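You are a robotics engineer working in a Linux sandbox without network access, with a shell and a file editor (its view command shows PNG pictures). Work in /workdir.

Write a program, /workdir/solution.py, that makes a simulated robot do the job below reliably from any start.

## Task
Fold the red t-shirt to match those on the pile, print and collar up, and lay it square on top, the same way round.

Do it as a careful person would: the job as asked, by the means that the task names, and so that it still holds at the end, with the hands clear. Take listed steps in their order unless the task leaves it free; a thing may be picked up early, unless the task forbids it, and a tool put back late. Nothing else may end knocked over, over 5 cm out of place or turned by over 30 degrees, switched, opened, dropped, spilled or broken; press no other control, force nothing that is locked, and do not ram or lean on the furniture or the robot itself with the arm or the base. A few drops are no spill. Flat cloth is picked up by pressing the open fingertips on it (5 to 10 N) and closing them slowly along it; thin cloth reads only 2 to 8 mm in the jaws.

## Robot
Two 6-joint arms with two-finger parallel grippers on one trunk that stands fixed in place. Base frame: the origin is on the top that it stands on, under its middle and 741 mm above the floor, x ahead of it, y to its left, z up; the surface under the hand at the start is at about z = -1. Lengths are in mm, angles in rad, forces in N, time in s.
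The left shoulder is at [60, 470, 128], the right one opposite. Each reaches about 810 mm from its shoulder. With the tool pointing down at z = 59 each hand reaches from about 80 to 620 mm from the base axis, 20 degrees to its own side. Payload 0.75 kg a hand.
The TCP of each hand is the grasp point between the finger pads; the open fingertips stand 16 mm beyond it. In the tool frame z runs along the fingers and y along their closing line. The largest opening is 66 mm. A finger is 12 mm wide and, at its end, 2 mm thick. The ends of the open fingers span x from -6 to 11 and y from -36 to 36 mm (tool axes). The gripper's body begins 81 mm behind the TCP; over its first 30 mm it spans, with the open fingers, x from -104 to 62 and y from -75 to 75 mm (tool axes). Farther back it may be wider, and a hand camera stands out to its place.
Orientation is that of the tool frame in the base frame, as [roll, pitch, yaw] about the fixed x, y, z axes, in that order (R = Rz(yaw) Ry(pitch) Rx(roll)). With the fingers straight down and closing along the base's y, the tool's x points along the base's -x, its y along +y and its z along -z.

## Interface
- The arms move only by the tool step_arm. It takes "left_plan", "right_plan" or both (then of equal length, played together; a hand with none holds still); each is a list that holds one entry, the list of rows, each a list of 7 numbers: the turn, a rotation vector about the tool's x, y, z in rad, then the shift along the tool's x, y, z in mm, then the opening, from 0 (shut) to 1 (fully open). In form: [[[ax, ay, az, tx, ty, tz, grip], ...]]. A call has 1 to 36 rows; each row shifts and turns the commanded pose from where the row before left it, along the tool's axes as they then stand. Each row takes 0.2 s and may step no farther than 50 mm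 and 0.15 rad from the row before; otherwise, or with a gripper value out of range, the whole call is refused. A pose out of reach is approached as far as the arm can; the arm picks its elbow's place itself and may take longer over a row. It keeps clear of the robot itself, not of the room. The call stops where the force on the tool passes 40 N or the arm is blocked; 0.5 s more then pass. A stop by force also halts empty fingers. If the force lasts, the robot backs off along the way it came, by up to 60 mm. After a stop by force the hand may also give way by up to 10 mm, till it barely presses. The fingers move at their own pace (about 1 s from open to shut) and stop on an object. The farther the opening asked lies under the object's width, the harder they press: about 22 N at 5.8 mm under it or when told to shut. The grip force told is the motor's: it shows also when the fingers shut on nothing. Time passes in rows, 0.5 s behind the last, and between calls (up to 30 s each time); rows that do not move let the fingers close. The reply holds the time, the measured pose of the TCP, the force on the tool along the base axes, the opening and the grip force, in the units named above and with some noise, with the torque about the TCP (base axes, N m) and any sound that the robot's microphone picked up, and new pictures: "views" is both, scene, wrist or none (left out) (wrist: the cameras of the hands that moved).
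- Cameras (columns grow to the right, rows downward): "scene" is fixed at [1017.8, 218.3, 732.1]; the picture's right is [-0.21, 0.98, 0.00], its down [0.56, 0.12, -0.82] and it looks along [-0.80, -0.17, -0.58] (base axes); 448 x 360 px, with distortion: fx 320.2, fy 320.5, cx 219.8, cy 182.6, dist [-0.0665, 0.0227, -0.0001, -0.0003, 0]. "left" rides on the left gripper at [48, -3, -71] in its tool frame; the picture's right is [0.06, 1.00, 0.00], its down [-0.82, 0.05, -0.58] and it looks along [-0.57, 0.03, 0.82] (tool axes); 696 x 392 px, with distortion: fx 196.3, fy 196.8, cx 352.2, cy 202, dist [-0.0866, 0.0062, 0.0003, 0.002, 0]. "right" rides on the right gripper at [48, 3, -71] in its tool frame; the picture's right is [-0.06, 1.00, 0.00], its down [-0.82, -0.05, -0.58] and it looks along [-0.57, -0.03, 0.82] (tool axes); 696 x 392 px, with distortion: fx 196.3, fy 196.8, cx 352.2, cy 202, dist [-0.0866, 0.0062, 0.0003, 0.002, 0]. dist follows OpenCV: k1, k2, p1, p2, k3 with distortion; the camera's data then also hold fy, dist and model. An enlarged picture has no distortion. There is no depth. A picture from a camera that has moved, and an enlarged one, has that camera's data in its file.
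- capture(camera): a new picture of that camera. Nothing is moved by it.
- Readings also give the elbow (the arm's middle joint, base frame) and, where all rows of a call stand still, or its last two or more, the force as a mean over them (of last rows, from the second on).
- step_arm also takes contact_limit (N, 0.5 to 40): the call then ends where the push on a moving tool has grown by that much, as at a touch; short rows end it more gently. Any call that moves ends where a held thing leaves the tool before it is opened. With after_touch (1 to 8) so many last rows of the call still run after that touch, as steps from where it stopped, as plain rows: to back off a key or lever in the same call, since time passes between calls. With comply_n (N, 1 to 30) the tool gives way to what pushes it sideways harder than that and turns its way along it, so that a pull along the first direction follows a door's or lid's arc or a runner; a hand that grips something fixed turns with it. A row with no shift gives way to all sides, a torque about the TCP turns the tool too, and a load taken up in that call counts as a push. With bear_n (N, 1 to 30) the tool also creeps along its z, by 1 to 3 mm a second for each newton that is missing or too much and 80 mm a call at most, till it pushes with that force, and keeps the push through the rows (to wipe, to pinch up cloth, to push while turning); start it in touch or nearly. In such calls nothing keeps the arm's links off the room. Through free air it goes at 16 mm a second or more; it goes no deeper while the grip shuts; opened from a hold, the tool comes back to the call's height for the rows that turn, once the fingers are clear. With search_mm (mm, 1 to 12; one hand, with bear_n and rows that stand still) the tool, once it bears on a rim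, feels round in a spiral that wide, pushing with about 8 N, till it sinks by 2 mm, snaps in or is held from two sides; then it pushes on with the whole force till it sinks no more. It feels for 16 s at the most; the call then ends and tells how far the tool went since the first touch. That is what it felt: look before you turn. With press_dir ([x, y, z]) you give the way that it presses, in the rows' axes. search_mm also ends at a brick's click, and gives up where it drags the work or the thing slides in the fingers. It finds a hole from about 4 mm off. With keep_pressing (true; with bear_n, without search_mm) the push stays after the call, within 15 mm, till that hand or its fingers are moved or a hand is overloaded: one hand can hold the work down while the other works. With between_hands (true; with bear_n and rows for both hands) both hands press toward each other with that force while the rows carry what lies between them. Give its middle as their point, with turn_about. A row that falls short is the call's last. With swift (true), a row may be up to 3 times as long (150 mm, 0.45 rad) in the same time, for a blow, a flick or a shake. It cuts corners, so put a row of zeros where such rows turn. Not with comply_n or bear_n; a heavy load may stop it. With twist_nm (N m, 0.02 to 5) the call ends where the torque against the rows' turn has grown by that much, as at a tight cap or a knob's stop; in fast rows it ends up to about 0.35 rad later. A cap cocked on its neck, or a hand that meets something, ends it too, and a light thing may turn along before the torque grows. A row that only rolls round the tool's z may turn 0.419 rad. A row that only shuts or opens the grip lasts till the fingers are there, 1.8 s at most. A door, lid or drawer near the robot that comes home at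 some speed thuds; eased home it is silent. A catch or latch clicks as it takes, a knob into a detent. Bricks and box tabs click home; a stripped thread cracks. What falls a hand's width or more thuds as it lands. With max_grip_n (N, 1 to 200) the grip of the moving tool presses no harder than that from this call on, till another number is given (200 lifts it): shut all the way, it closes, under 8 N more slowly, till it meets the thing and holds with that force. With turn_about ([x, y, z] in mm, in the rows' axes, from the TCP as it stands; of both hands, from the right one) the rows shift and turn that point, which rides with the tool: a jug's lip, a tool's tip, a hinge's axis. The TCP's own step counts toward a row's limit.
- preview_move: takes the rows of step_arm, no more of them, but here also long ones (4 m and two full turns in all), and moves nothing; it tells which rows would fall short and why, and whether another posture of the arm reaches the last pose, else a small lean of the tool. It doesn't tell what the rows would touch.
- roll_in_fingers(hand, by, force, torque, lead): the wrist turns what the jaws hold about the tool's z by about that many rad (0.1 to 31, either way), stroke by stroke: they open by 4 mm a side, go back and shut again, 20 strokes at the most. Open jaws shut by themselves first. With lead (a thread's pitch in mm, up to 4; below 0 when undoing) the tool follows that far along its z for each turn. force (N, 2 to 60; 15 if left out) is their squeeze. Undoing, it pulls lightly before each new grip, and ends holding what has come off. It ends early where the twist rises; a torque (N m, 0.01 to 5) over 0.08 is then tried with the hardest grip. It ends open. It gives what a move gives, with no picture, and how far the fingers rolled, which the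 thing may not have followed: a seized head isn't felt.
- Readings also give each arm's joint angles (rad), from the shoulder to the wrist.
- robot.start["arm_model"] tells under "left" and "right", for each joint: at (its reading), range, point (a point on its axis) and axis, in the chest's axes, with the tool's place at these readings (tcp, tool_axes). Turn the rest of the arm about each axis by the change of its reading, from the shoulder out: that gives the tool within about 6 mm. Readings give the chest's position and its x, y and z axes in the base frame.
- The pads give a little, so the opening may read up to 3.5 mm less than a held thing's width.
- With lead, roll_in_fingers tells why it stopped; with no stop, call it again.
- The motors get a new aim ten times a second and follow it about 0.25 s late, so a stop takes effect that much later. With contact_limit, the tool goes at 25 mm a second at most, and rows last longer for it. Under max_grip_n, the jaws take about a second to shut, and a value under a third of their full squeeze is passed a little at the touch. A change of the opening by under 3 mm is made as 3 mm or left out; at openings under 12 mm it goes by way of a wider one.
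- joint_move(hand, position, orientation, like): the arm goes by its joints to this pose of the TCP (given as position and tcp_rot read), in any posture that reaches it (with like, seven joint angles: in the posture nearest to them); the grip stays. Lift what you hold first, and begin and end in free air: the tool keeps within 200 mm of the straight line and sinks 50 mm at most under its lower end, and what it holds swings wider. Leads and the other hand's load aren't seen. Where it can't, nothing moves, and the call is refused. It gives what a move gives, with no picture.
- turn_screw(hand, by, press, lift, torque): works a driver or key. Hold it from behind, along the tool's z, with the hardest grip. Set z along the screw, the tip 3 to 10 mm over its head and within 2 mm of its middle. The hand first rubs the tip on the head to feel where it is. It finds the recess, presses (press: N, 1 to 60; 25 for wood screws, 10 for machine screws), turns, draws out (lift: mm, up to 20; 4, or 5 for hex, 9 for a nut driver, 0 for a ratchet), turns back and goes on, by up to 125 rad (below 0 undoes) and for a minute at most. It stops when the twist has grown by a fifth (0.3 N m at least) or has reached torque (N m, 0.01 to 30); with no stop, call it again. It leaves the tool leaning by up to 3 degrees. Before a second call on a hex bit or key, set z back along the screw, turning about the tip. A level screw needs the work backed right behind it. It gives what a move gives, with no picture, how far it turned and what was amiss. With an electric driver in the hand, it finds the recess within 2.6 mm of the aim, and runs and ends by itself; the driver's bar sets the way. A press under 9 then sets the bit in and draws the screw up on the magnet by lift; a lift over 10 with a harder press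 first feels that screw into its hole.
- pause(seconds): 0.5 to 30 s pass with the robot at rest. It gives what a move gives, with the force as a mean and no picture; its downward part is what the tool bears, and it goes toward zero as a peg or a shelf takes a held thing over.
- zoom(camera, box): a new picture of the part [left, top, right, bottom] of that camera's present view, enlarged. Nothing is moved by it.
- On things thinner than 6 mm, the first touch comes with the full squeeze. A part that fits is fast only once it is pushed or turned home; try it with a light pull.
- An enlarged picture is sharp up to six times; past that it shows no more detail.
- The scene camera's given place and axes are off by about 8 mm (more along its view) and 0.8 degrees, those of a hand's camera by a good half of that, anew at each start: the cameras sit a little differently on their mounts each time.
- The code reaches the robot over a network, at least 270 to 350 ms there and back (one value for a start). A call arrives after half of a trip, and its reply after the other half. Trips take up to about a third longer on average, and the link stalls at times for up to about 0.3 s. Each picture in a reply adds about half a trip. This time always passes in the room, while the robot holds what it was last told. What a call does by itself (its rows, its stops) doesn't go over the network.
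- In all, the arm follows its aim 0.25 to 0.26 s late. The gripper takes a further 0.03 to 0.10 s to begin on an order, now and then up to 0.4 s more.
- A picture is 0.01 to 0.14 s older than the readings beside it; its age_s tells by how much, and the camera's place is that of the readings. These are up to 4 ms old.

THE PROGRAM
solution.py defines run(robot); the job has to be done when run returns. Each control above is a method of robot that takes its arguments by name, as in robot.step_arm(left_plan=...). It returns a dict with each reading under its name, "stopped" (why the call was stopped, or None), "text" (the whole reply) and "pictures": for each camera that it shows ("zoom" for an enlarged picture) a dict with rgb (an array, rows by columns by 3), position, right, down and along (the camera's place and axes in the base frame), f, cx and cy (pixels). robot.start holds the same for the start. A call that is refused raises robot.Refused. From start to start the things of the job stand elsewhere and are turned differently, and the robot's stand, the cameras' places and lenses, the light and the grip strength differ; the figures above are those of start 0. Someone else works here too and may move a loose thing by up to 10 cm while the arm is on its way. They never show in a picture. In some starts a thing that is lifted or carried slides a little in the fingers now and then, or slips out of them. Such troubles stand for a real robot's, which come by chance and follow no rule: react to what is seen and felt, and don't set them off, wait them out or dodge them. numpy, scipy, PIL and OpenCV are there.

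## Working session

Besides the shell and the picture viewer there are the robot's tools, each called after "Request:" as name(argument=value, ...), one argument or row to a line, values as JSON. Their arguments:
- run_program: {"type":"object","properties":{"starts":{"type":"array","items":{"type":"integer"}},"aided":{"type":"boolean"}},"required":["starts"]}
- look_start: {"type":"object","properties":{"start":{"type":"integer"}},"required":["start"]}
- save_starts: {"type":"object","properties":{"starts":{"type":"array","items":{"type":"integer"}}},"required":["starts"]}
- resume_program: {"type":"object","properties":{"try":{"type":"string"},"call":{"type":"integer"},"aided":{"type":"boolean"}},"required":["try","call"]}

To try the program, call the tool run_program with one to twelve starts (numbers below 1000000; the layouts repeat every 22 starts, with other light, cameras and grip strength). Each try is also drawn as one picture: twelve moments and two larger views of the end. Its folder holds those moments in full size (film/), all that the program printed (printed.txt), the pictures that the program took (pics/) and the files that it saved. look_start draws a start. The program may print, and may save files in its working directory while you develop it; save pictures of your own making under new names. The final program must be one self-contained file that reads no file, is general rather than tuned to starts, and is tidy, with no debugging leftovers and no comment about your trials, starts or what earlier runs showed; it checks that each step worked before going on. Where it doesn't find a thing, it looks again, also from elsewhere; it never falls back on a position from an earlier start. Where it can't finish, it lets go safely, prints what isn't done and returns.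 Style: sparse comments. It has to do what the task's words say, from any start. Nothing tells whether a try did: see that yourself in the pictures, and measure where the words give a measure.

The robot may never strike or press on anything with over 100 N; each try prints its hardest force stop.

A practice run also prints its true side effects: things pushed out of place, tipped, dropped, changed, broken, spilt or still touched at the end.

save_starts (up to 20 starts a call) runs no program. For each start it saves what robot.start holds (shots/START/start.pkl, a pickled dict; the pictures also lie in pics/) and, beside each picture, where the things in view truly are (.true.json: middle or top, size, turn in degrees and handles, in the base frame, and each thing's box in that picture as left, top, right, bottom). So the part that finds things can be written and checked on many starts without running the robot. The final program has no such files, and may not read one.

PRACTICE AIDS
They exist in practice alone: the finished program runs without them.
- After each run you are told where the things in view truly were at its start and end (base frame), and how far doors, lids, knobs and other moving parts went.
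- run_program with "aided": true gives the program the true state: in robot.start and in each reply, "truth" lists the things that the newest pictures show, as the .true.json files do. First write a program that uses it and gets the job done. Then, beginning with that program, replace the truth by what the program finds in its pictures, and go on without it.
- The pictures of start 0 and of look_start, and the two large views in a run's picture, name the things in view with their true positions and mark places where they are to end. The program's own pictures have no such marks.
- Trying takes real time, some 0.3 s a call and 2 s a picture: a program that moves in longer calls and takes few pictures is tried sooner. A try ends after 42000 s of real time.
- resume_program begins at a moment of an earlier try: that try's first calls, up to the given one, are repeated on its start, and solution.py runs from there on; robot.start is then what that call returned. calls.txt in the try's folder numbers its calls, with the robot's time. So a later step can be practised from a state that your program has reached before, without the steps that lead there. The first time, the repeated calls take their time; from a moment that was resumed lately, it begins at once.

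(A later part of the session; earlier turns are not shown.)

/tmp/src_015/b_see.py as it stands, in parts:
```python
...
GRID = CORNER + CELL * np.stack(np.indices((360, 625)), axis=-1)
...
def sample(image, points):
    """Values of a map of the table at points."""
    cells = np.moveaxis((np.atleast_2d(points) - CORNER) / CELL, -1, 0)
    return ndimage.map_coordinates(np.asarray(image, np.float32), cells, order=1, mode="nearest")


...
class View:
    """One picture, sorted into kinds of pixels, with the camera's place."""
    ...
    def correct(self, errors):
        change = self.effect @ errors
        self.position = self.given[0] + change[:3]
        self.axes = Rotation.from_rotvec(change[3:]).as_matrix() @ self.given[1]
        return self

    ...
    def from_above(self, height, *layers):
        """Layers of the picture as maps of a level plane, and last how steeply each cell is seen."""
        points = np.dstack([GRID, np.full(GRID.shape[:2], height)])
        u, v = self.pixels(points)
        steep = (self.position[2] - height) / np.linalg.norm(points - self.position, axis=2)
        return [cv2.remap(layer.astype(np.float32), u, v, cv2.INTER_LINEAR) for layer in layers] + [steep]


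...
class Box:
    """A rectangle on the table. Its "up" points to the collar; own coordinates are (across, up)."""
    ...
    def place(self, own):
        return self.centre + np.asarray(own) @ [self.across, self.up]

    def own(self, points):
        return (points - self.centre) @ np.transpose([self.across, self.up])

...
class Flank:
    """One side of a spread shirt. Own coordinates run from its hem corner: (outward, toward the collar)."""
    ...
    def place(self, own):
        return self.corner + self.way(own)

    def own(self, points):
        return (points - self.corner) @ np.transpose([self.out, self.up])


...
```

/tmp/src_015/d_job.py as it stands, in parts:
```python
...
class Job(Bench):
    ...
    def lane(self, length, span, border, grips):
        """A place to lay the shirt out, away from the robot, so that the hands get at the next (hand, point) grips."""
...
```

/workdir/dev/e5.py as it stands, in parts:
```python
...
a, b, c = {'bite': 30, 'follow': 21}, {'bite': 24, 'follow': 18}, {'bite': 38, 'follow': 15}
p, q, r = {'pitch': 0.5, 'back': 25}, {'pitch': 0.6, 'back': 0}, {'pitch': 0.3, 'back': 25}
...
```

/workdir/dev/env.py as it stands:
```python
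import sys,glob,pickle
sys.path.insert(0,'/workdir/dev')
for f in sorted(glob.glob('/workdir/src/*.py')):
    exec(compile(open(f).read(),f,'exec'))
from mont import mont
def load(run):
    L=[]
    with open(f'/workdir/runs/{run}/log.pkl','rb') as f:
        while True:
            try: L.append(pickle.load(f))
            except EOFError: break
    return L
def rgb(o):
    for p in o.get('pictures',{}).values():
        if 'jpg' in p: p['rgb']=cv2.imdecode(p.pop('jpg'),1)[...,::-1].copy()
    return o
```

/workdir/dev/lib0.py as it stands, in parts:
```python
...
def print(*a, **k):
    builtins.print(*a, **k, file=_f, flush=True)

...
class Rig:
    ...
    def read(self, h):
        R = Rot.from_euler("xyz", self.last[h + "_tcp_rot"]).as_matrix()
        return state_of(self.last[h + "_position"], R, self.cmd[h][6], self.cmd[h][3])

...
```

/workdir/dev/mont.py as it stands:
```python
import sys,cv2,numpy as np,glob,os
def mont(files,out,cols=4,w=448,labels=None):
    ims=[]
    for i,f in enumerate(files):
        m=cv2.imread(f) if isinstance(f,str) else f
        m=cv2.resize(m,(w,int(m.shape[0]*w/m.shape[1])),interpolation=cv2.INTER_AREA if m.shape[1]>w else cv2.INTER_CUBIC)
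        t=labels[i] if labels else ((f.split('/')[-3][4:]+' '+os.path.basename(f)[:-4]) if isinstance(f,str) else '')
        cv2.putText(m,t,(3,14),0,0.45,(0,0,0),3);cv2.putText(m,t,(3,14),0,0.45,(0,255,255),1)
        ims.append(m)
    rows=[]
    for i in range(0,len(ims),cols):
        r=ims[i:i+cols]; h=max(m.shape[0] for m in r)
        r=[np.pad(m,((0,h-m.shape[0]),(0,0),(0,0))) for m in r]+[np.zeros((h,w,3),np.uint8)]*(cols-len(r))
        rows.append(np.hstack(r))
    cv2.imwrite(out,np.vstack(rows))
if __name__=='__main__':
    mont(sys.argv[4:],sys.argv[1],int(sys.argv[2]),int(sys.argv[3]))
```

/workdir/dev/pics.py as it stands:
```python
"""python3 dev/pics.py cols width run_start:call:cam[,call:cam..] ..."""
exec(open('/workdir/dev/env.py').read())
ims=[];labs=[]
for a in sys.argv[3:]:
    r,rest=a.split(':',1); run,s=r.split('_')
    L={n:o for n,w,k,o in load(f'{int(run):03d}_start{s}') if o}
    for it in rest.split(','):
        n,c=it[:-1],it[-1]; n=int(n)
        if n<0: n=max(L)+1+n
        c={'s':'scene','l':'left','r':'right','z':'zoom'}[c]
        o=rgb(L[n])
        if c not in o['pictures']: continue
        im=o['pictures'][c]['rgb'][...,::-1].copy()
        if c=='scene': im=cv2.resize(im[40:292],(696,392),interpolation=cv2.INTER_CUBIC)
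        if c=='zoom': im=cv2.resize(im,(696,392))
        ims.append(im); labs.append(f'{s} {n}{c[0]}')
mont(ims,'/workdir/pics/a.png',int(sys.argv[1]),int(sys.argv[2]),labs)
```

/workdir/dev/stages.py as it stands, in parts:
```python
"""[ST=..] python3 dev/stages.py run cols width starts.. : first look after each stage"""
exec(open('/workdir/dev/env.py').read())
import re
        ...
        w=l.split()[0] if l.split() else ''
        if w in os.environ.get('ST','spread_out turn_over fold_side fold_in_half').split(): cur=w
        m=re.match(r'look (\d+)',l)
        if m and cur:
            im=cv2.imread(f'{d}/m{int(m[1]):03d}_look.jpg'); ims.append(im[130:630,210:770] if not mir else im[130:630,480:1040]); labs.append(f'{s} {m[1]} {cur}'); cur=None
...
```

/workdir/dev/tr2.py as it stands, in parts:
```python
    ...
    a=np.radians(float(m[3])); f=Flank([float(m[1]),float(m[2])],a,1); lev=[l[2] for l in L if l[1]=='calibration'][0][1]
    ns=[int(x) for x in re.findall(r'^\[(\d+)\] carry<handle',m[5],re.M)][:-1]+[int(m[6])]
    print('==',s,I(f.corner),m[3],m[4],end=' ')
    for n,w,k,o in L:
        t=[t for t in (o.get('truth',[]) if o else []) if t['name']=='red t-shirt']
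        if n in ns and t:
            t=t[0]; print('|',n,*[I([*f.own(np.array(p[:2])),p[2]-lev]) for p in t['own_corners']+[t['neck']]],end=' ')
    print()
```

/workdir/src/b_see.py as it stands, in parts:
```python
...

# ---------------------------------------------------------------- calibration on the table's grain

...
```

View /workdir/pics/a.png

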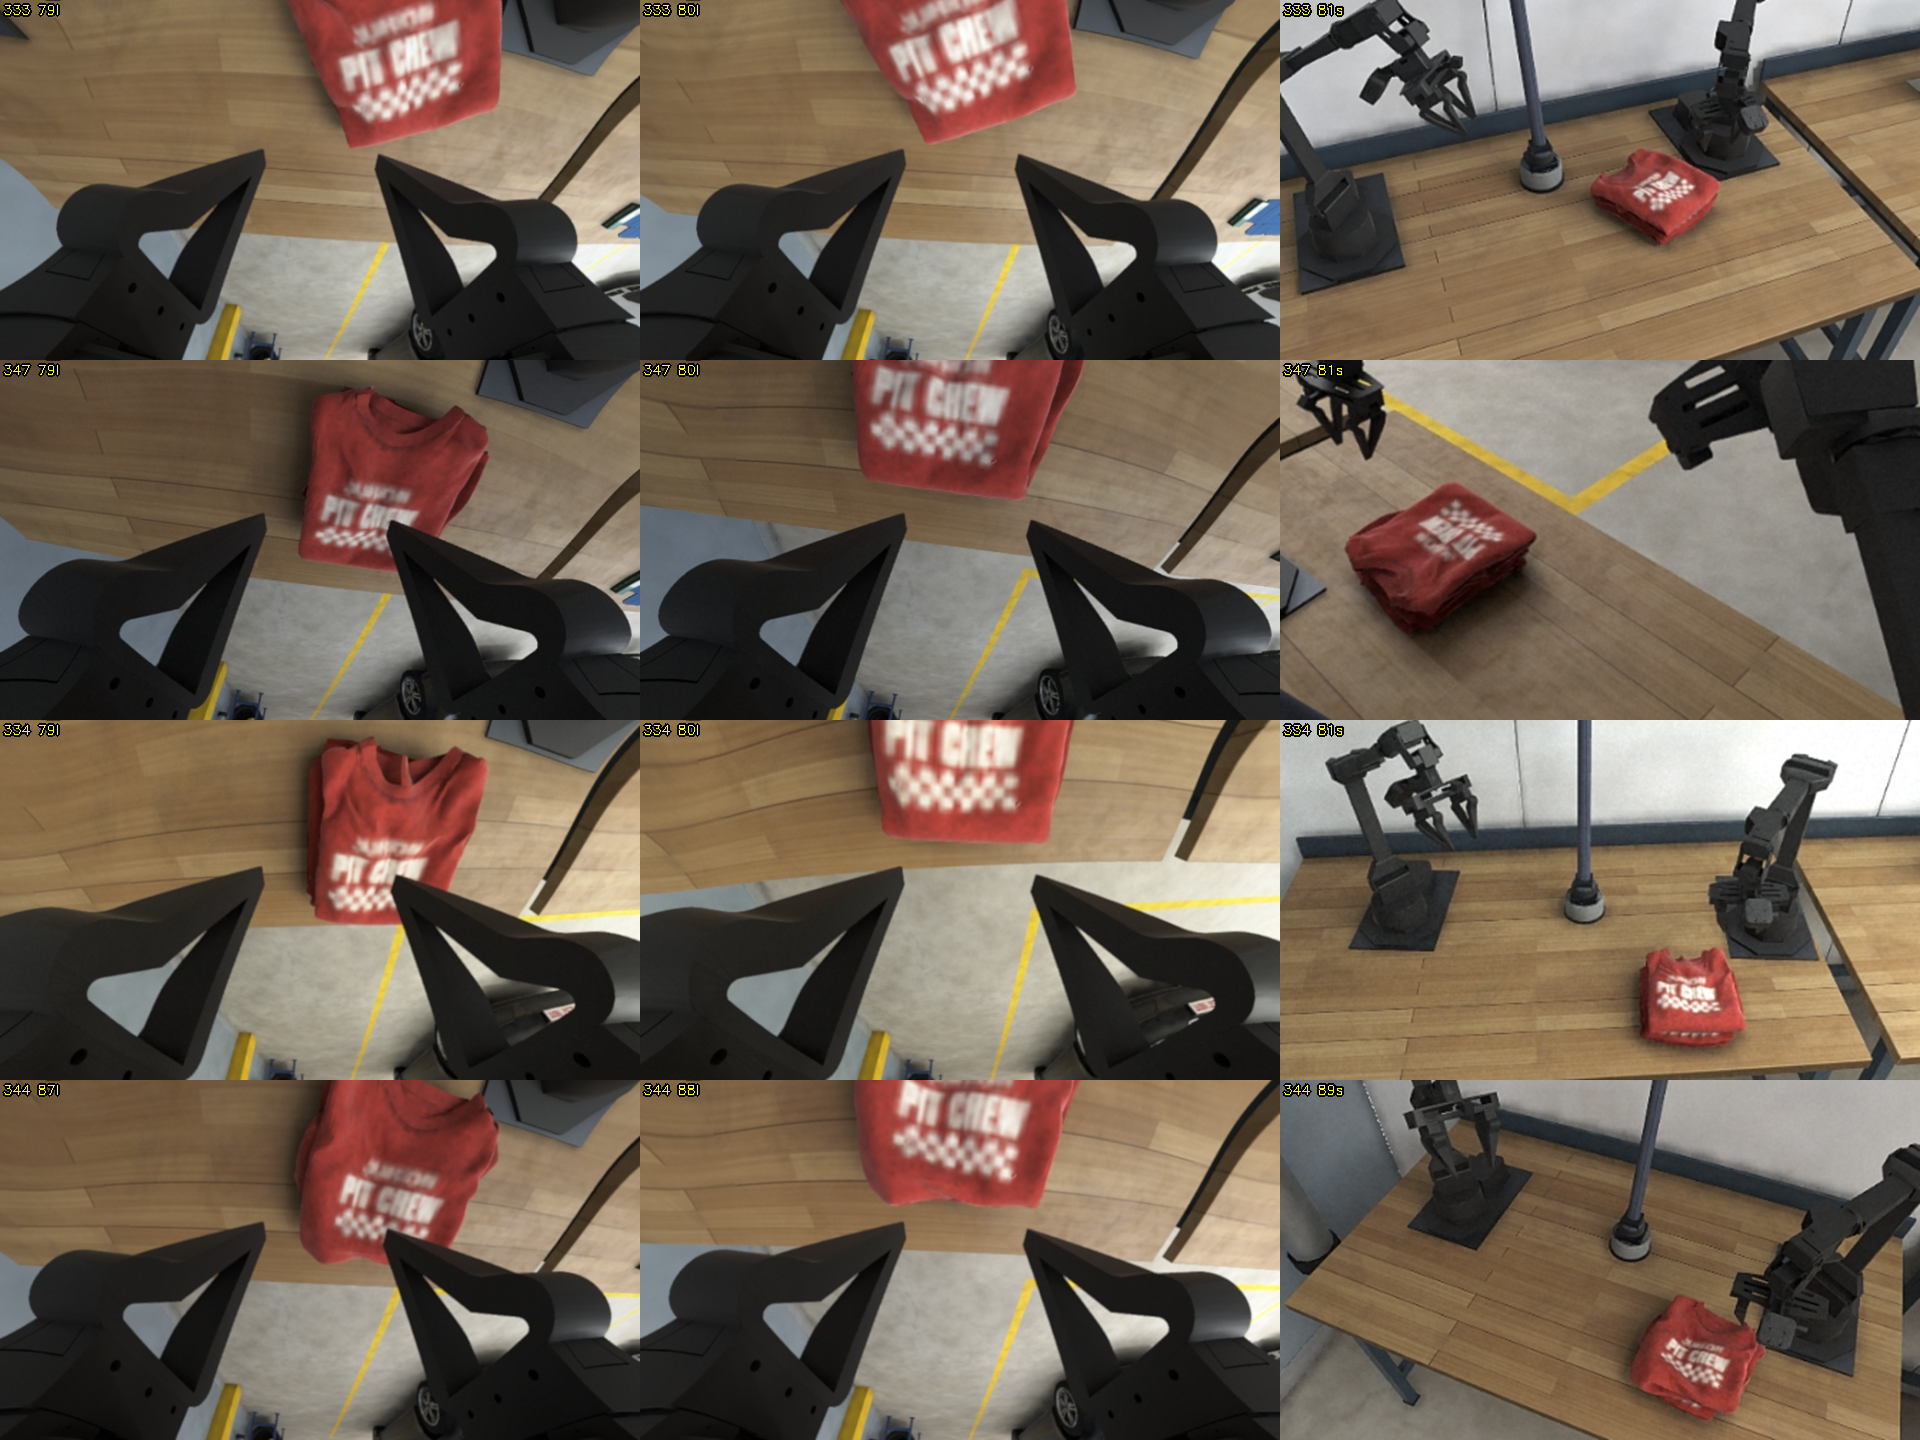

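```bash
cd /workdir && python3 - <<'EOF'
exec(open('/workdir/dev/env.py').read())
import re
ims=[];labs=[]
for s in (330,331,333,334,336,337,341,342,344,346,347,339):
    txt=open(f'runs/015_start{s}/verbose.txt').read(); t=txt[txt.index('\nturn_over'):]
    n=int(re.search(r'\[(\d+)\] carry',t)[1])
    o=[rgb(l[3]) for l in load(f'015_start{s}') if l[0]==n and l[3]][0]
    ims.append(o['pictures']['scene']['rgb'][:250,:320,::-1].copy()); labs.append(f'{s} {n}')
    print(s,t.splitlines()[1],[l[l.index('|'):] for l in t.splitlines() if l.startswith(f'[{n}]')],[np.round(x['own_corners']+[x['neck']]).astype(int).tolist() for x in o['truth'] if x['name']=='red t-shirt'])
mont(ims,'pics/a.png',4,480,labs)
EOF
```

```text
330 turn_over 66.50521889707954 [ 645. -390.] 102.0 6 95 435 ['| l [266 -52 400] e[-4 -1 -3] F[ 1 -3  4] w2.3 | r [ 346 -424  400] e[ 3  2 -1] F[5 1 5] w2.3'] [[[279, -434, 407], [387, -379, 162], [321, -136, 36], [234, -82, 280], [245, -35, 272]]]
331 turn_over 66.47634150457712 [ 630. -420.] 98.0 7 100 436 ['| l [276 -55 397] e[-3 -1 -9] F[-4  8 -6] w2.3 | r [ 329 -433  397] e[3 3 1] F[4 1 6] w2.5'] [[[285, -454, 394], [341, -464, 149], [350, -106, 24], [250, -94, 285], [295, -19, 268]]]
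333 turn_over 66.72547905837271 [ 645. -390.] 102.0 6 100 430 ['| l [268 -57 394] e[ 1  0 -4] F[-2  6 -4] w2.4 | r [ 346 -424  394] e[ 3  0 -2] F[6 1 4] w2.9'] [[[285, -451, 369], [329, -455, 158], [355, -106, 16], [230, -96, 280], [291, -24, 263]]]
334 turn_over 67.11786168382648 [ 622.5 -420. ] 98.0 10 95 429 ['| l [269 -63 398] e[-1 -4 -8] F[-1  1 -1] w2.2 | r [ 321 -433  398] e[ 4  0 -2] F[4 1 5] w2.6'] [[[263, -454, 386], [346, -471, 154], [346, -109, 18], [222, -82, 284], [274, -38, 270]]]
336 turn_over 67.65484778986657 [ 630.  -412.5] 98.0 7 95 432 ['| l [276 -52 392] e[-7 -3 -8] F[-2  8 -6] w2.2 | r [ 329 -426  392] e[3 0 0] F[4 0 6] w3.3'] [[[263, -445, 401], [401, -400, 161], [336, -119, 24], [220, -109, 271], [275, -35, 257]]]
337 turn_over 66.618458144951 [ 570. -390.] 90.0 77 70 437 ['| l [270  21 399] e[-1 -3 -4] F[-3  5 -4] w2.3 | r [ 270 -361  399] e[2 1 0] F[3 1 5] w2.2'] [[[216, -326, 411], [266, -393, 147], [338, -42, 28], [235, -6, 289], [289, 49, 272]]]
341 turn_over 67.2712737896732 [ 615.  -427.5] 98.0 17 90 433 ['| l [261 -66 397] e[ 2 -1 -6] F[-1  1  0] w2.3 | r [ 314 -441  397] e[ 3  2 -1] F[4 1 5] w2.7'] [[[236, -440, 391], [377, -423, 182], [335, -166, 32], [215, -124, 292], [259, -52, 265]]]
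342 turn_over 65.73503292940168 [ 645. -390.] 102.0 7 100 428 ['| l [268 -59 399] e[ 0 -3 -8] F[ 1 -4  3] w2.4 | r [ 346 -424  399] e[ 3  0 -4] F[6 1 6] w2.4'] [[[281, -448, 399], [359, -450, 148], [335, -115, 27], [207, -100, 295], [264, -29, 255]]]
344 turn_over 67.55763612117303 [ 510. -345.] 86.0 138 70 431 ['| l [239  80 395] e[  5  -6 -12] F[ 3 -8  7] w2.1 | r [ 213 -295  395] e[ 1  4 -1] F[2 3 2] w3.4'] [[[173, -318, 361], [233, -343, 150], [287, 5, 20], [200, 57, 291], [255, 100, 267]]]
346 turn_over 66.92637762234705 [ 607.5 -420. ] 94.0 22 90 428 ['| l [280 -40 397] e[-2 -1 -4] F[-2  3 -2] w2.2 | r [ 306 -412  397] e[ 5  2 -4] F[4 1 4] w2.2'] [[[285, -420, 394], [367, -389, 137], [326, -97, 22], [245, -62, 280], [279, -7, 265]]]
347 turn_over 63.79107272680508 [ 555. -405.] 86.0 76 85 426 ['| l [284  15 400] e[ 2 -1 -2] F[ 1 -6  4] w2.2 | r [ 258 -355  400] e[1 4 1] F[4 2 5] w2.8'] [[[205, -368, 380], [256, -383, 156], [349, -42, 23], [240, 2, 302], [287, 44, 273]]]
339 turn_over 29.0 [645. 390.] -102.0 6 100 357 ['| l [346 424 436] e[ 5 -1 -6] F[ 4 -2  5] w2.2 | r [276  99 436] e[ 3 -3 -3] F[-2 -7 -6] w3.6'] [[[331, 430, 430], [358, 470, 148], [328, 131, 8], [266, 106, 397], [258, 38, 262]]]
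```

View /workdir/pics/a.png

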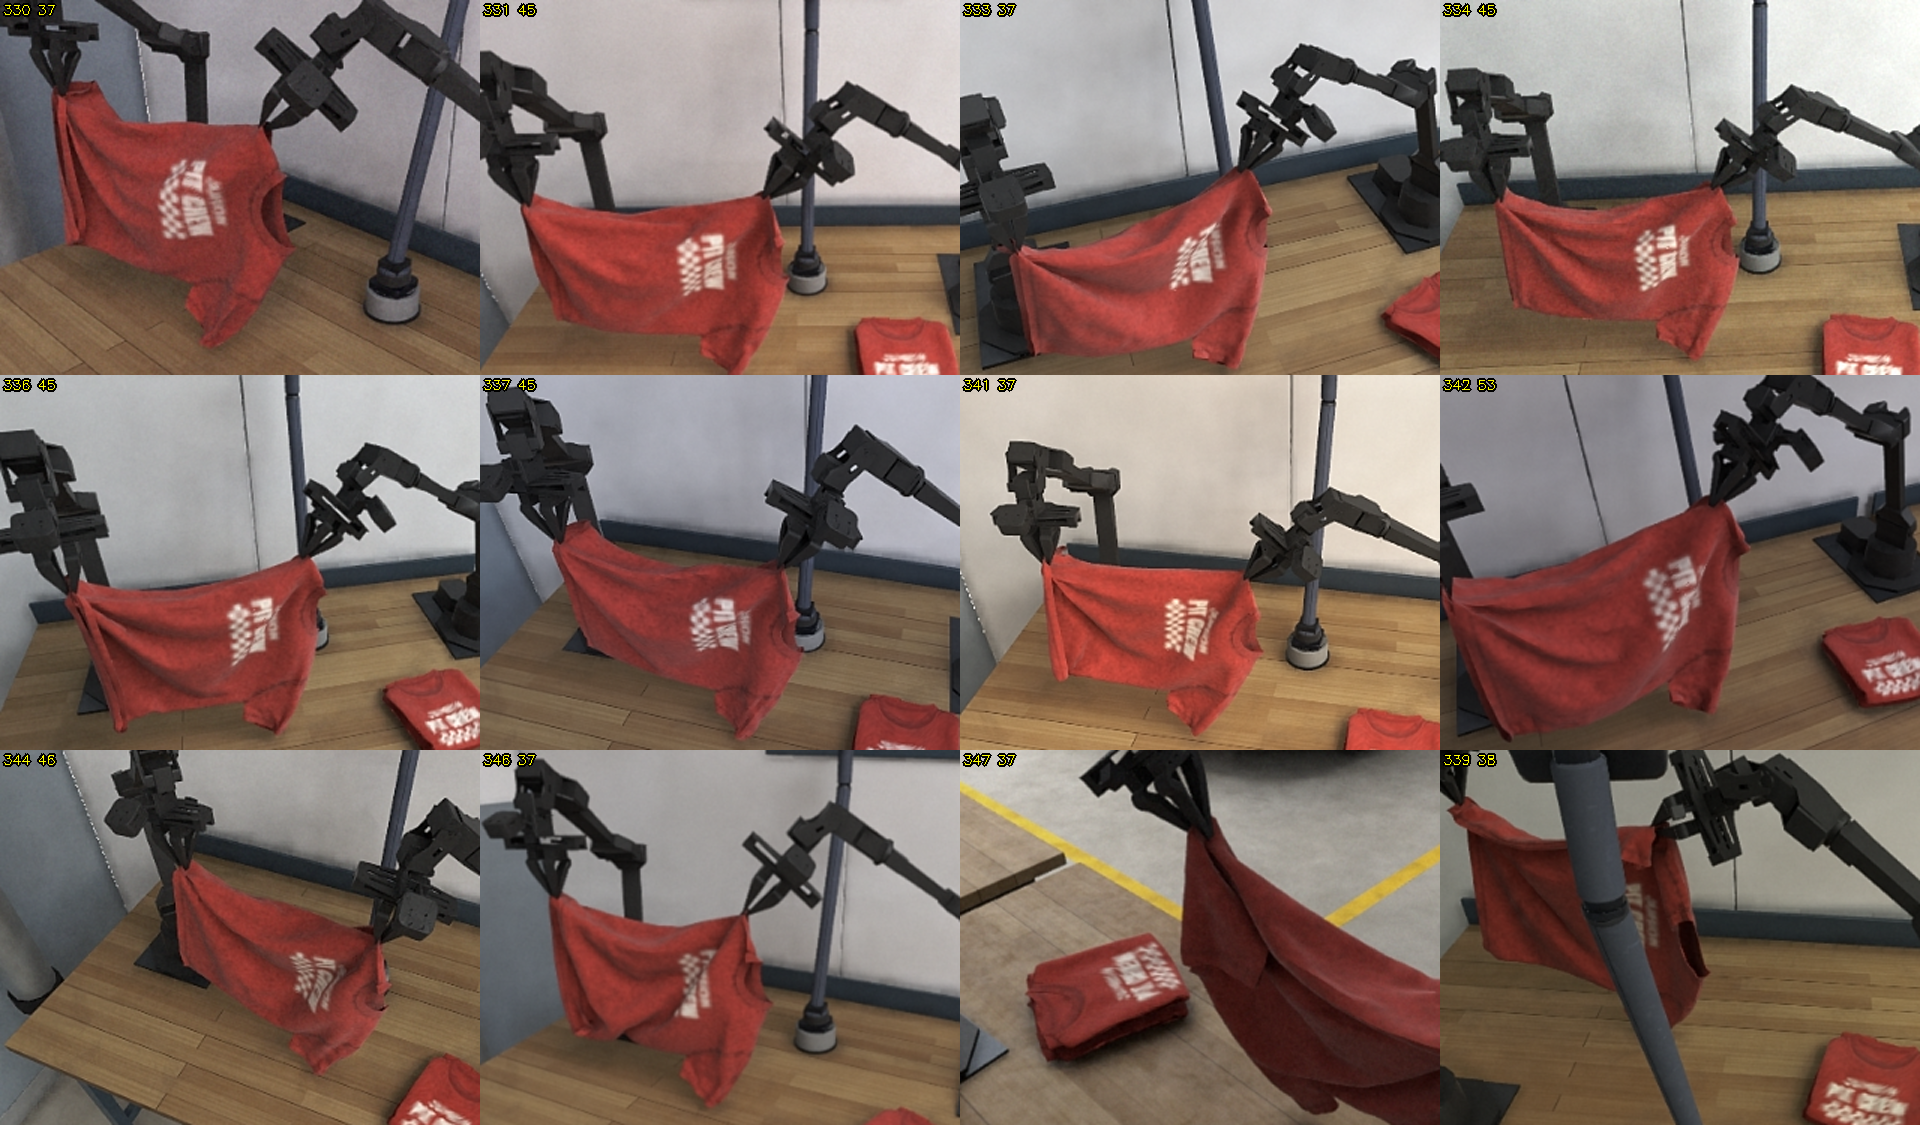

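```bash
cd /workdir && python3 - <<'EOF'
exec(open('/workdir/dev/env.py').read())
import re
ims=[];labs=[]
I=lambda a:str(np.round(a).astype(int).tolist()).replace(' ','')
for s in (330,336,341,346,331,333,334,337,342,344,347):
    txt=open(f'runs/015_start{s}/verbose.txt').read(); t=txt[txt.index('\nspread_out'):]
    m=re.search(r'spread_out \[ *([-\d.]+) +([-\d.]+) *\] ([-\d.]+) ([\d.]+)',t); lane=Flank([float(m[1]),float(m[2])],np.radians(float(m[3])),1)
    n=int(re.search(r'\nlook (\d+)',t)[1])
    L={l[0]:l[3] for l in load(f'015_start{s}') if l[3]}
    for k in (n-4,n):
        x=[x for x in L[k]['truth'] if x['name']=='red t-shirt'][0]; P=np.array(x['own_corners']+[x['neck']])
        print(s,k,m[4],*[I([*lane.own(p[:2]),p[2]]) for p in P])
    if s in (330,336,341,346,334,337):
        for k,c in ((n-4,'right'),(n+1,'right'),(n+3,'right')):
            if c in L[k]['pictures']: ims.append(rgb(L[k])['pictures'][c]['rgb'][:,:,::-1].copy()); labs.append(f'{s} {k}')
mont(ims,'pics/a.png',4,490,labs)
EOF
```

```text
330 29 390 [-171,346,23] [153,344,14] [163,61,36] [-211,64,-3] [26,-28,-2]
330 33 390 [-164,380,18] [158,340,12] [163,61,36] [-211,64,-3] [26,-28,-2]
336 37 390 [-180,351,16] [157,348,3] [173,33,10] [-195,64,2] [7,-31,-3]
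336 41 390 [-177,375,17] [160,352,21] [173,33,10] [-195,64,2] [7,-31,-3]
341 29 360 [-176,319,24] [162,324,3] [161,125,-1] [-198,87,4] [23,-38,-3]
341 33 360 [-171,338,16] [163,317,12] [161,125,-1] [-198,87,4] [23,-38,-3]
346 29 390 [-160,359,22] [159,349,7] [156,32,31] [-188,84,2] [19,-29,-4]
346 33 390 [-155,387,16] [157,383,13] [156,32,31] [-188,84,2] [19,-29,-4]
331 37 360 [-171,328,20] [162,320,6] [205,81,-3] [-203,102,5] [18,-18,-3]
331 41 360 [-165,371,14] [154,370,-24] [205,81,-3] [-203,102,5] [18,-18,-3]
333 29 390 [-174,344,23] [159,350,0] [208,56,-7] [-198,99,0] [-5,-31,-6]
333 33 390 [-166,378,11] [144,366,10] [208,56,-7] [-198,99,0] [-5,-31,-6]
334 37 360 [-162,322,28] [157,319,6] [201,60,1] [-186,45,4] [12,-31,-1]
334 41 360 [-162,357,13] [145,354,-14] [201,60,1] [-186,45,4] [12,-31,-1]
337 37 330 [-168,292,17] [163,289,19] [185,95,0] [-201,66,8] [21,-27,1]
337 41 330 [-160,321,19] [159,339,16] [185,95,0] [-201,66,8] [21,-27,1]
342 45 390 [-176,345,25] [149,351,8] [180,76,-5] [-198,66,5] [8,-33,-2]
342 49 390 [-177,377,9] [132,363,16] [180,76,-5] [-198,66,5] [8,-33,-2]
344 38 330 [-162,295,26] [158,288,8] [175,122,-3] [-189,71,4] [41,-27,-4]
344 42 330 [-151,311,17] [164,342,-12] [175,122,-3] [-189,71,4] [41,-27,-4]
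347 29 360 [-164,325,27] [159,321,13] [177,51,19] [-194,56,4] [36,11,-4]
347 33 360 [-163,356,9] [162,354,-2] [177,51,19] [-194,56,4] [36,11,-4]
```

View /workdir/pics/a.png

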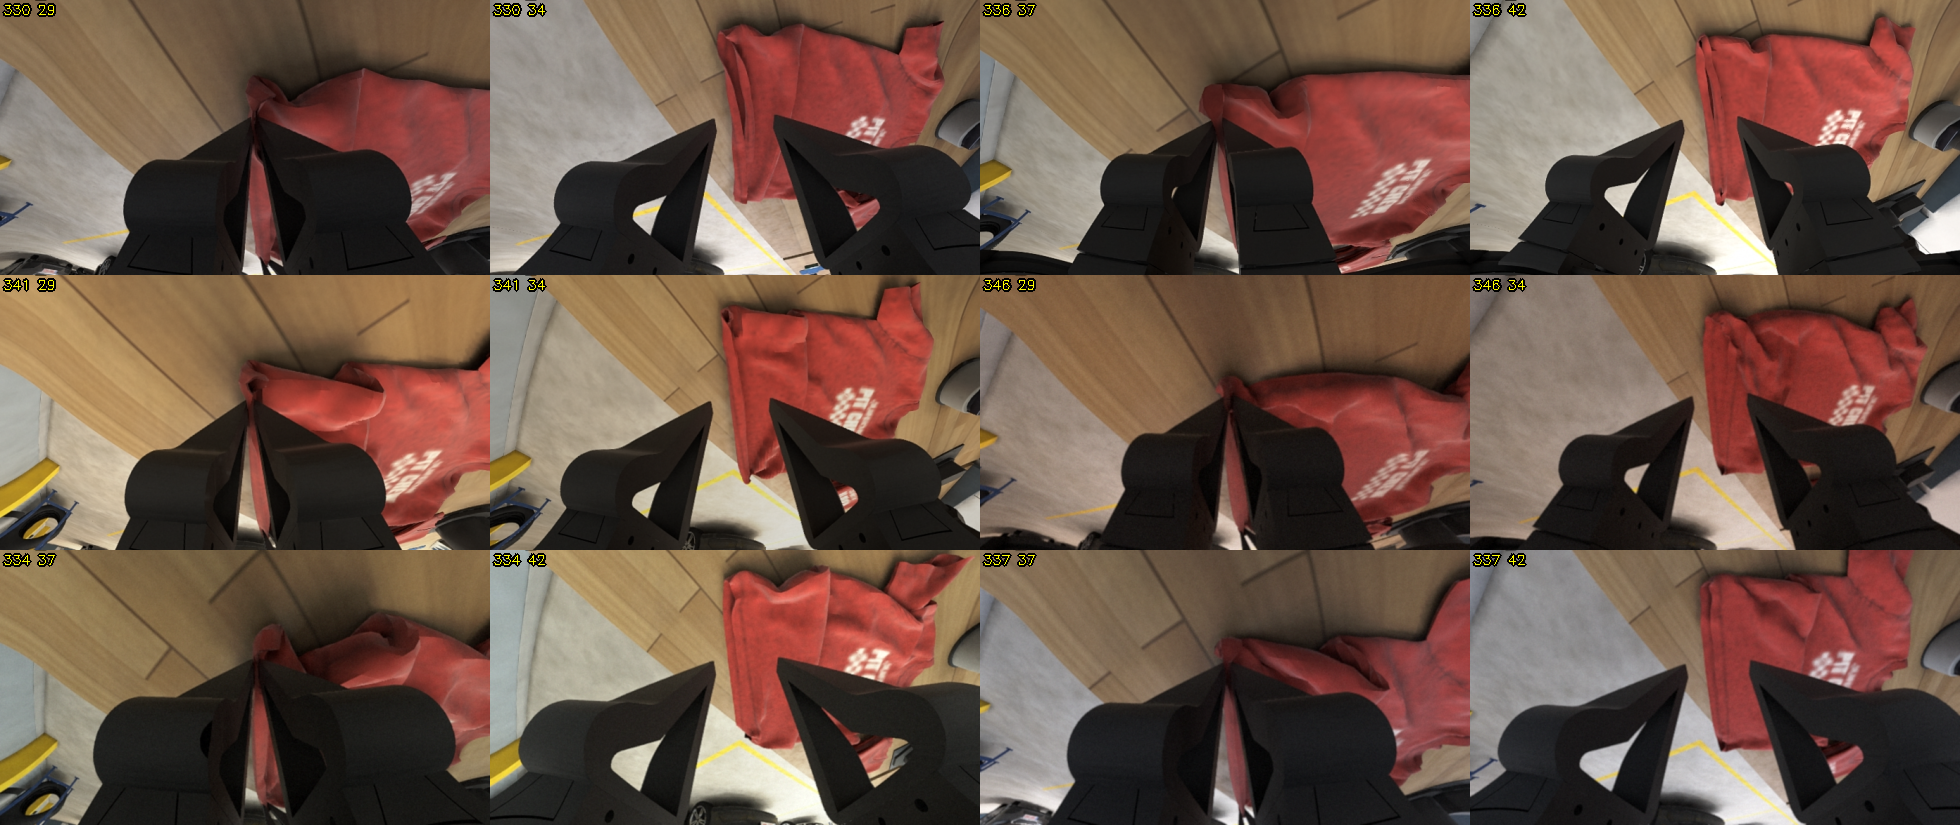

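```bash
cd /workdir && ST=fold_in_half python3 dev/tr.py 014 220 222 224 228 230 235 238 240 241 2>&1 | grep fold; grep -A12 "def at(neck" /tmp/src_014/d_job.py | head -14; ST=fold_in_half ALL=fold_in_half python3 dev/tr.py 015 331 333 334 344 347; python3 dev/pics.py 4 490 15_331:62s,62l,62r,63s,63l,63r,64l,66s 15_344:63s,63l,63r,64s 15_333:54s,54l,54r,55s; grep -A10 "^fold_in" runs/015_start331/verbose.txt | cut -c1-250
```

```text
59 fold_in_h [-175,241,10] [-195,216,12] [-243,305,18] [-145,321,14] [-199,253,42] top 62 [[-89,227],[-86,423],[-296,401],[-262,197]]
60 fold_in_h [-172,257,6] [-204,243,8] [-200,272,8] [-178,299,6] [-187,208,8] top 48 [[-108,224],[-64,416],[-263,423],[-267,179]]
68 fold_in_h [-153,212,10] [-230,256,12] [-181,300,12] [-170,327,8] [-145,239,10] top 50 [[-46,406],[-243,435],[-253,198],[-89,198]]
60 fold_in_h [-201,223,12] [-255,230,8] [-198,273,14] [-200,336,16] [-172,200,6] top 42 [[-89,220],[-99,418],[-327,400],[-284,180]]
60 fold_in_h [-144,235,14] [-195,256,8] [-232,325,10] [-167,367,8] [-146,219,18] top 56 [[-76,231],[-56,441],[-260,447],[-237,212]]
59 fold_in_h [-171,221,16] [-223,212,8] [-298,266,0] [-166,264,10] [-204,202,38] top 44 [[-99,205],[-90,401],[-289,391],[-264,155]]
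        def at(neck, z, yaws, lean=0.0):
            """A stop for the neck's place along the strip, were it to lie level."""
            return self.holding({h: (*strip.place([p[0], neck + collar - p[1] + VAR['collar_bite']]), z) for h, p in corners.items()},
                                yaws, lean * strip.up, step=32)

        def lift(yaws):
            return [self.holding({h: (*strip.place(p + [0, draw - VAR['collar_bite'] - 75]), 150) for h, p in corners.items()}, yaws, step=32)]

        def lay(yaws, end=hem + draw):
            return [at(end - jut + back, z, yaws, lean) for back, z, lean in ((175, 175, 0), (75, 120, 0.1), (20, 60, 0.2), (0, 32, 0.3))]

        dbg("fold_in_half", strip.centre.round(), round(strip.width), round(strip.length), collar, corners, draw, jut)  #D
        if not self.take(grips, lift, lay):
== 331
63 fold_in_h [-149,292,28] [-225,289,18] [-180,546,152] [-178,585,156] [-162,592,214] top 234 [[-67,282],[-48,579],[-250,601],[-260,283]]
64 fold_in_h [-151,283,18] [-207,279,16] [-207,325,8] [-86,313,14] [-174,297,40] top 54 [[-61,276],[-75,460],[-256,463],[-257,273]]
68 fold_in_h [-153,283,16] [-206,277,14] [-207,326,10] [-87,316,16] [-171,260,36] top 56 [[-69,248],[-74,462],[-256,465],[-257,256]]
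== 333
55 fold_in_h [-177,286,14] [-224,276,20] [-171,530,132] [-179,574,168] [-157,566,214] top 234 [[-88,267],[-36,573],[-243,582],[-269,273]]
56 fold_in_h [-175,284,6] [-220,269,12] [-181,319,12] [-75,346,6] [-162,287,38] top 54 [[-49,275],[-67,471],[-257,459],[-268,265]]
60 fold_in_h [-175,285,8] [-219,269,10] [-181,319,12] [-75,346,8] [-158,245,2] top 52 [[-50,269],[-68,472],[-257,459],[-251,236]]
== 334
63 fold_in_h [-152,297,16] [-220,288,18] [-128,555,134] [-180,585,180] [-154,587,218] top 232 [[-38,586],[-226,602],[-261,286],[-70,281]]
64 fold_in_h [-151,293,16] [-215,281,8] [-179,339,12] [-112,334,12] [-178,284,48] top 60 [[-61,280],[-60,478],[-247,476],[-257,278]]
68 fold_in_h [-150,292,14] [-212,281,8] [-179,340,14] [-112,335,12] [-177,261,2] top 46 [[-66,265],[-59,479],[-247,477],[-251,261]]
== 344
63 fold_in_h [-168,220,22] [-240,204,18] [-197,479,116] [-162,516,138] [-172,551,200] top 226 [[-54,524],[-233,557],[-270,203],[-76,207]]
64 fold_in_h [-166,215,20] [-240,195,14] [-247,333,10] [-52,350,2] [-176,228,44] top 58 [[-61,396],[-257,405],[-271,194],[-63,214]]
68 fold_in_h [-169,213,12] [-235,197,14] [-246,334,10] [-54,350,2] [-179,198,4] top 56 [[-61,397],[-257,408],[-270,194],[-60,201]]
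== 347
55 fold_in_h [-179,272,12] [-257,269,20] [-238,518,150] [-205,551,144] [-201,555,214] top 240 [[-87,274],[-79,571],[-279,564],[-294,263]]
56 fold_in_h [-175,264,10] [-274,254,18] [-246,322,4] [-107,351,16] [-199,280,42] top 60 [[-82,275],[-101,465],[-301,444],[-302,251]]
60 fold_in_h [-176,265,8] [-277,251,10] [-246,322,6] [-107,352,18] [-198,239,2] top 46 [[-83,266],[-101,467],[-301,445],[-304,250]]
fold_in_half [ 429. -224.] 189 447 227.3025161516067 {'left': array([-83.34727154, 223.84689009]), 'right': array([ 83.59338395, 224.84489172])} 300 36
plan 1.81 0 [] {'left': [327.36, -19.78, -6.63, -3.05, 0.2, -0.04, 0.73], 'right': [487.18, -4.79, -6.63, 0.35, 0.3, 0.05, 0.75]}
[59] pinch<take t=256.0 real=1824 rows=36 | l [326  -8 134] e[ 2  2 -5] F[-3  7 -1] w48.1 | r [477 -15 134] e[ 2 -3 -1] F[ -7 -10  -3] w51.5
[60] pinch<take t=257.3 real=1826 rows=2 | l [327 -20 118] e[ 0  1 -6] F[-3  8 -2] w48.1 | r [487  -5 118] e[ 2 -5 -2] F[ -8 -10  -3] w51.5
[61] pinch<take t=259.4 real=1832 rows=4 | l [327 -20   9] e[ 2  0 -2] F[0 0 2] w48.1 | r [487  -5   9] e[ 3 -4 -1] F[ -8 -11  -1] w51.5
[62] pinch<take t=263.4 real=1889 rows=8 | l [326 -20  19] e[  0   6 -22] F[ 1 -3 -3] w3.2 | r [485  -2  18] e[  3  -6 -17] F[ 9 13  0] w4.7
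[63] carry<fold_in_half t=265.9 real=1928 rows=8 | l [315 126 218] e[  1   1 -14] F[ 0 -1 -2] w3.2 | r [481 141 218] e[  2  -3 -16] F[-5 -7 -1] w4.3
hem end 76.58300266671387 58.02617346073119
[64] carry<fold_in_half t=270.1 real=1994 rows=13 | l [ 340 -170   25] e[ 5  2 -4] F[ 1 -1  2] w3.2 | r [ 507 -156   25] e[ -1  -2 -11] F[10  6  0] w4.3
[65] let_go<fold_in_half t=273.4 real=2044 rows=9 | l [ 329 -181  150] e[  2   0 -30] F[ 1 -1 -3] w29.2 | r [ 511 -203  156] e[ -3  -1 -12] F[ 0  0 -5] w29.3
[66] tour<look t=279.1 real=2056 rows=24 | l [420 280 280] e[ 1 -1 -6] F[-3  2 -4] w64.6 | r [ 420 -280  280] e[  3   0 -11] F[ 1  1 -3] w65.9
```

View /workdir/pics/a.png

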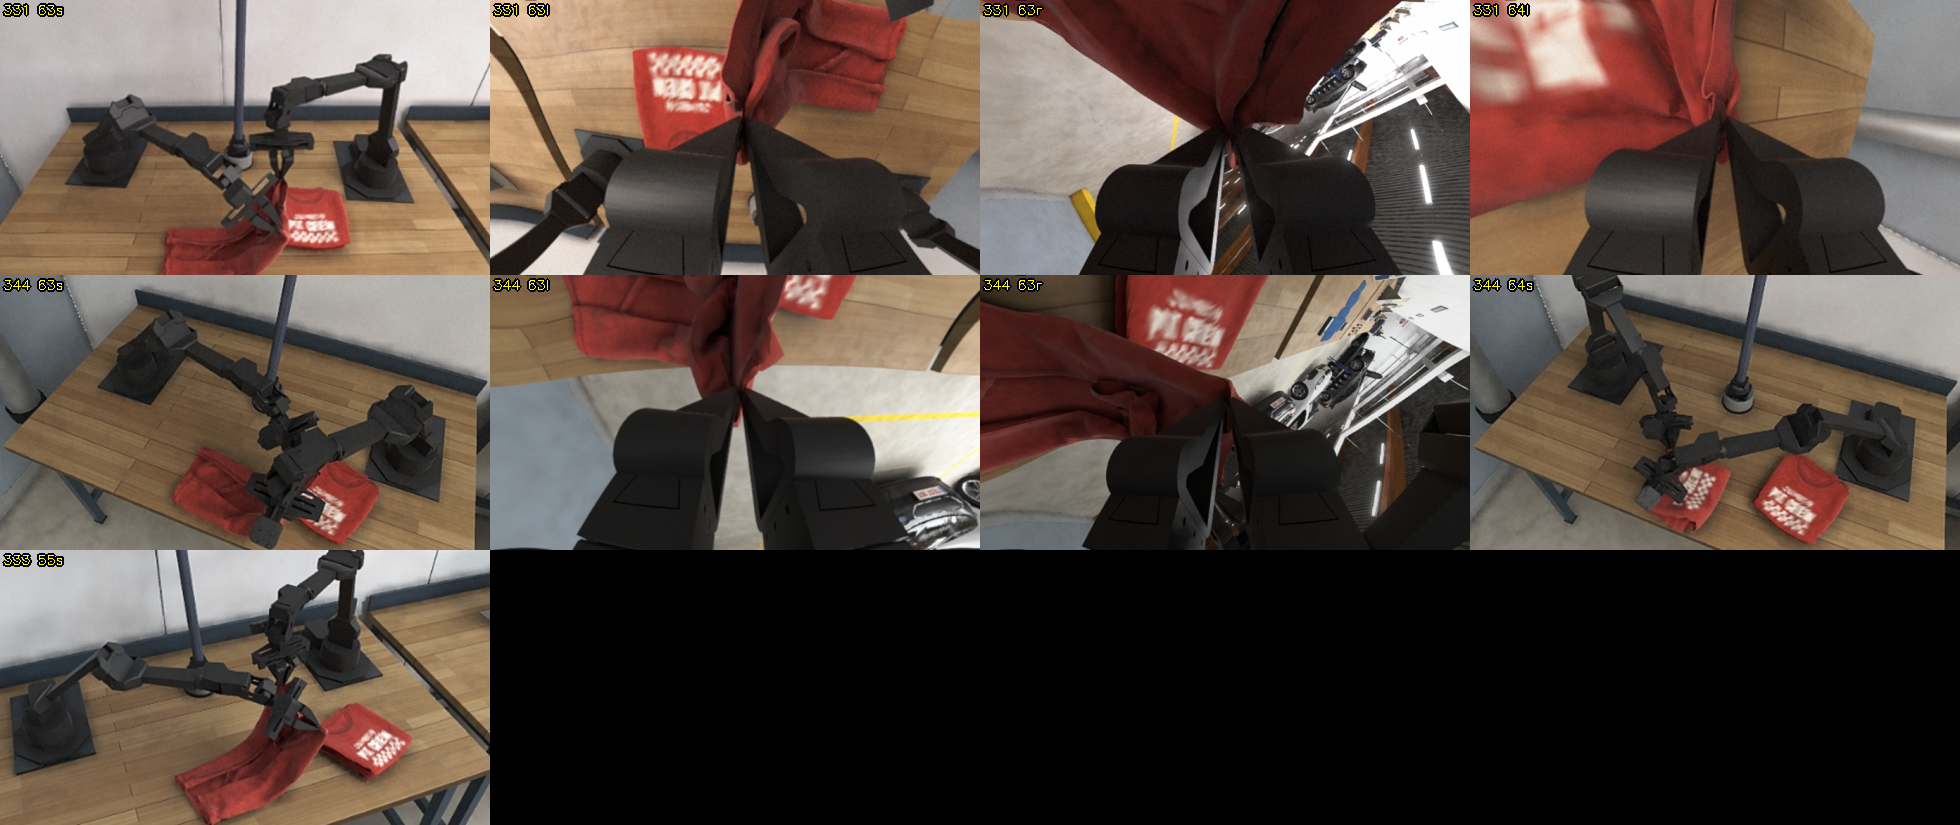

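```bash
cd /workdir && grep -A6 "^TOP" runs/015_start337/verbose.txt | cut -c1-420; python3 - <<'EOF'
exec(open('/workdir/dev/env.py').read())
import re
I=lambda a:str(np.round(a).astype(int).tolist()).replace(' ','')
for s in (331,333,334,337,342,344,347):
    txt=open(f'runs/015_start{s}/verbose.txt').read(); t=txt[txt.index('\nstack'):]
    n0=int(re.search(r'\nlook (\d+)',t)[1])
    L={l[0]:l[3] for l in load(f'015_start{s}') if l[3]}
    print(s,[re.findall(r'w([\d.]+)',l[l.index('|'):]) for l in t.splitlines() if 'carry' in l][:1],end=' ')
    for n in (n0,max(L)):
        T=L[n].get('truth',[]); P=sorted([t for t in T if 'fold' in t['name']],key=lambda t:-t['centre'][2]); S=[t for t in T if t['name']=='red t-shirt']
        if not P or not S: continue
        f=Box(P[0]['centre'][:2],np.radians(P[0]['yaw']+90))
        print(n,I(f.own(np.array(S[0]['centre'][:2]))),I(f.own(np.array(S[0]['neck'][:2]))),[(I(f.own(np.array(p['centre'][:2]))),p['yaw']-P[0]['yaw']) for p in P[1:]],end=' ')
    print()
for d in sorted(glob.glob('runs/01[345]_*')):
    L=[]
    with open(d+'/log.pkl','rb') as f:
        while True:
            l=pickle.load(f); L.append(l)
            if l[1]=='calibration': break
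    e,lev,t=L[-1][2]; b=Box(t['centre'],t['angle'],t['width'],t['length'])
    V=[View(c,o).correct(e) for n,w,k,o in L if o and 0<n<12 for c in rgb(o)['pictures'] if c!='scene']
    own=b.own(GRID); band=(abs(GRID[...,1])<400)&(abs(own[...,1]-b.length/2-18)<10); inner=(abs(GRID[...,1])<400)&(abs(own[...,1]-b.length/2+30)<10)
    R=[]
    for v in V:
        g,one,steep=v.from_above(lev,v.grey,np.ones_like(v.grey)); w=v.from_above(lev,v.wood)[0]
        xs=np.linspace(-400,400,41); po=b.place(np.c_[xs,0*xs+b.length/2+18]); pi=b.place(np.c_[xs,0*xs+b.length/2-25])
        ok=(sample(w,pi)>.9)&(sample(one,po)>.99)
        R+=list((sample(g,po)-sample(g,pi))[ok])
    print(d[-3:],len(R),np.percentile(R,[25,50,75]).round(1),end=' | ')
EOF
python3 dev/pics.py 4 490 15_333:72s,73s,73l,73r,74s,74l,74r 15_334:72s,73s,73l,73r,74l 15_347:72s,73s,74s 15_331:72s
```

```text
TOP [-27.  12.] 191 214 7.0 74.0 [-30.  49.] 28.0
shove {'left': array([240.52027939, 341.4015094 ,   5.98955596,   1.60183761,   0.00931089,  -0.29985548,   1.        ])} 105 6 [298. 141.] -155.0
[83] shove<shove_until t=339.7 real=2611 rows=16 stops so far: 1, the hardest at 50 N | l [239 386  86] e[-1 -5  2] F[0 0 3] w65.7 | r [ 260 -480  290] e[ 2  1 -2] F[2 0 2] w66.1
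[84] shove<shove_until t=342.6 real=2620 rows=19 stops so far: 2, the hardest at 50 N stopped in row 6 (left hand): the force on the tool passed its limit at 40 N (the readings are from after the  | l [216 246  86] e[ 22 122 -73] F[-1  2  6] w66.1
331 [['6.7', '2.2']] 81 [22,-27] [16,79] [('[-3,8]', -2.0)] 89 [21,-26] [16,80] [('[-10,10]', -2.0)] 
333 [['6.9', '6.1']] 81 [-5,-3] [0,106] [('[-4,8]', -2.0)] 89 [-5,-4] [-1,107] [('[-7,8]', -3.0)] 
334 [['4.8', '3.3']] 81 [10,-2] [1,103] [('[7,9]', -3.0)] 89 [8,-1] [-1,105] [('[8,9]', -2.0)] 
337 [['3.8', '5.0']] 82 [-5,-1] [-1,99] [('[9,-1]', -6.0)] 84 [-5,-1] [-1,99] [('[9,-1]', -6.0)] 
342 [['4.4', '6.6']] 97 [0,4] [15,99] [('[5,9]', -3.0)] 105 [-2,4] [15,100] [('[3,11]', -3.0)] 
344 [['7.6', '6.5']] 89 [22,-15] [20,115] [('[10,10]', -3.0)] 105 [22,-15] [19,116] [('[2,8]', -1.0)] 
347 [['4.2', '7.6']] 81 [-3,-2] [0,111] [('[6,9]', -1.0)] 89 [-2,-3] [2,111] [('[8,10]', -2.0)] 
113 512 [0.2 0.2 0.3] | 116 562 [0.2 0.2 0.3] | 119 487 [-0.8 -0.8 -0.7] | 121 434 [0.2 0.2 0.3] | 122 509 [0.2 0.2 0.3] | 123 474 [-0.6 -0.6 -0.5] | 128 555 [0.2 0.2 0.3] | 129 494 [0.2 0.2 0.3] | t14 585 [0.2 0.2 0.3] | t16 474 [0.2 0.3 0.3] | rt5 546 [0.2 0.2 0.3] | t61 554 [0.2 0.2 0.3] | 220 460 [0.2 0.3 0.3] | 221 505 [-0.7 -0.7 -0.3] | 222 547 [0.2 0.2 0.3] | 224 548 [0.2 0.3 0.3] | 227 531 [0.2 0.2 0.3] | 228 427 [0.2 0.3 0.3] | 230 258 [0.2 0.2 0.3] | 235 525 [0.2 0.2 0.3] | 238 476 [0.2 0.3 0.3] | 239 492 [0.2 0.3 0.3] | 240 557 [0.2 0.2 0.3] | 241 565 [0.2 0.2 0.3] | 330 481 [0.2 0.3 0.3] | 331 548 [0.2 0.2 0.3] | 333 497 [0.2 0.2 0.3] | 334 543 [0.2 0.2 0.3] | 336 519 [0.2 0.2 0.3] | 337 433 [0.2 0.3 0.3] | 339 501 [-0.8 -0.7 -0.7] | 341 619 [0.2 0.2 0.3] | 342 473 [0.2 0.3 0.3] | 344 545 [0.2 0.2 0.3] | 346 530 [0.2 0.2 0.3] | 347 470 [0.2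 0.3 0.3] | 
```

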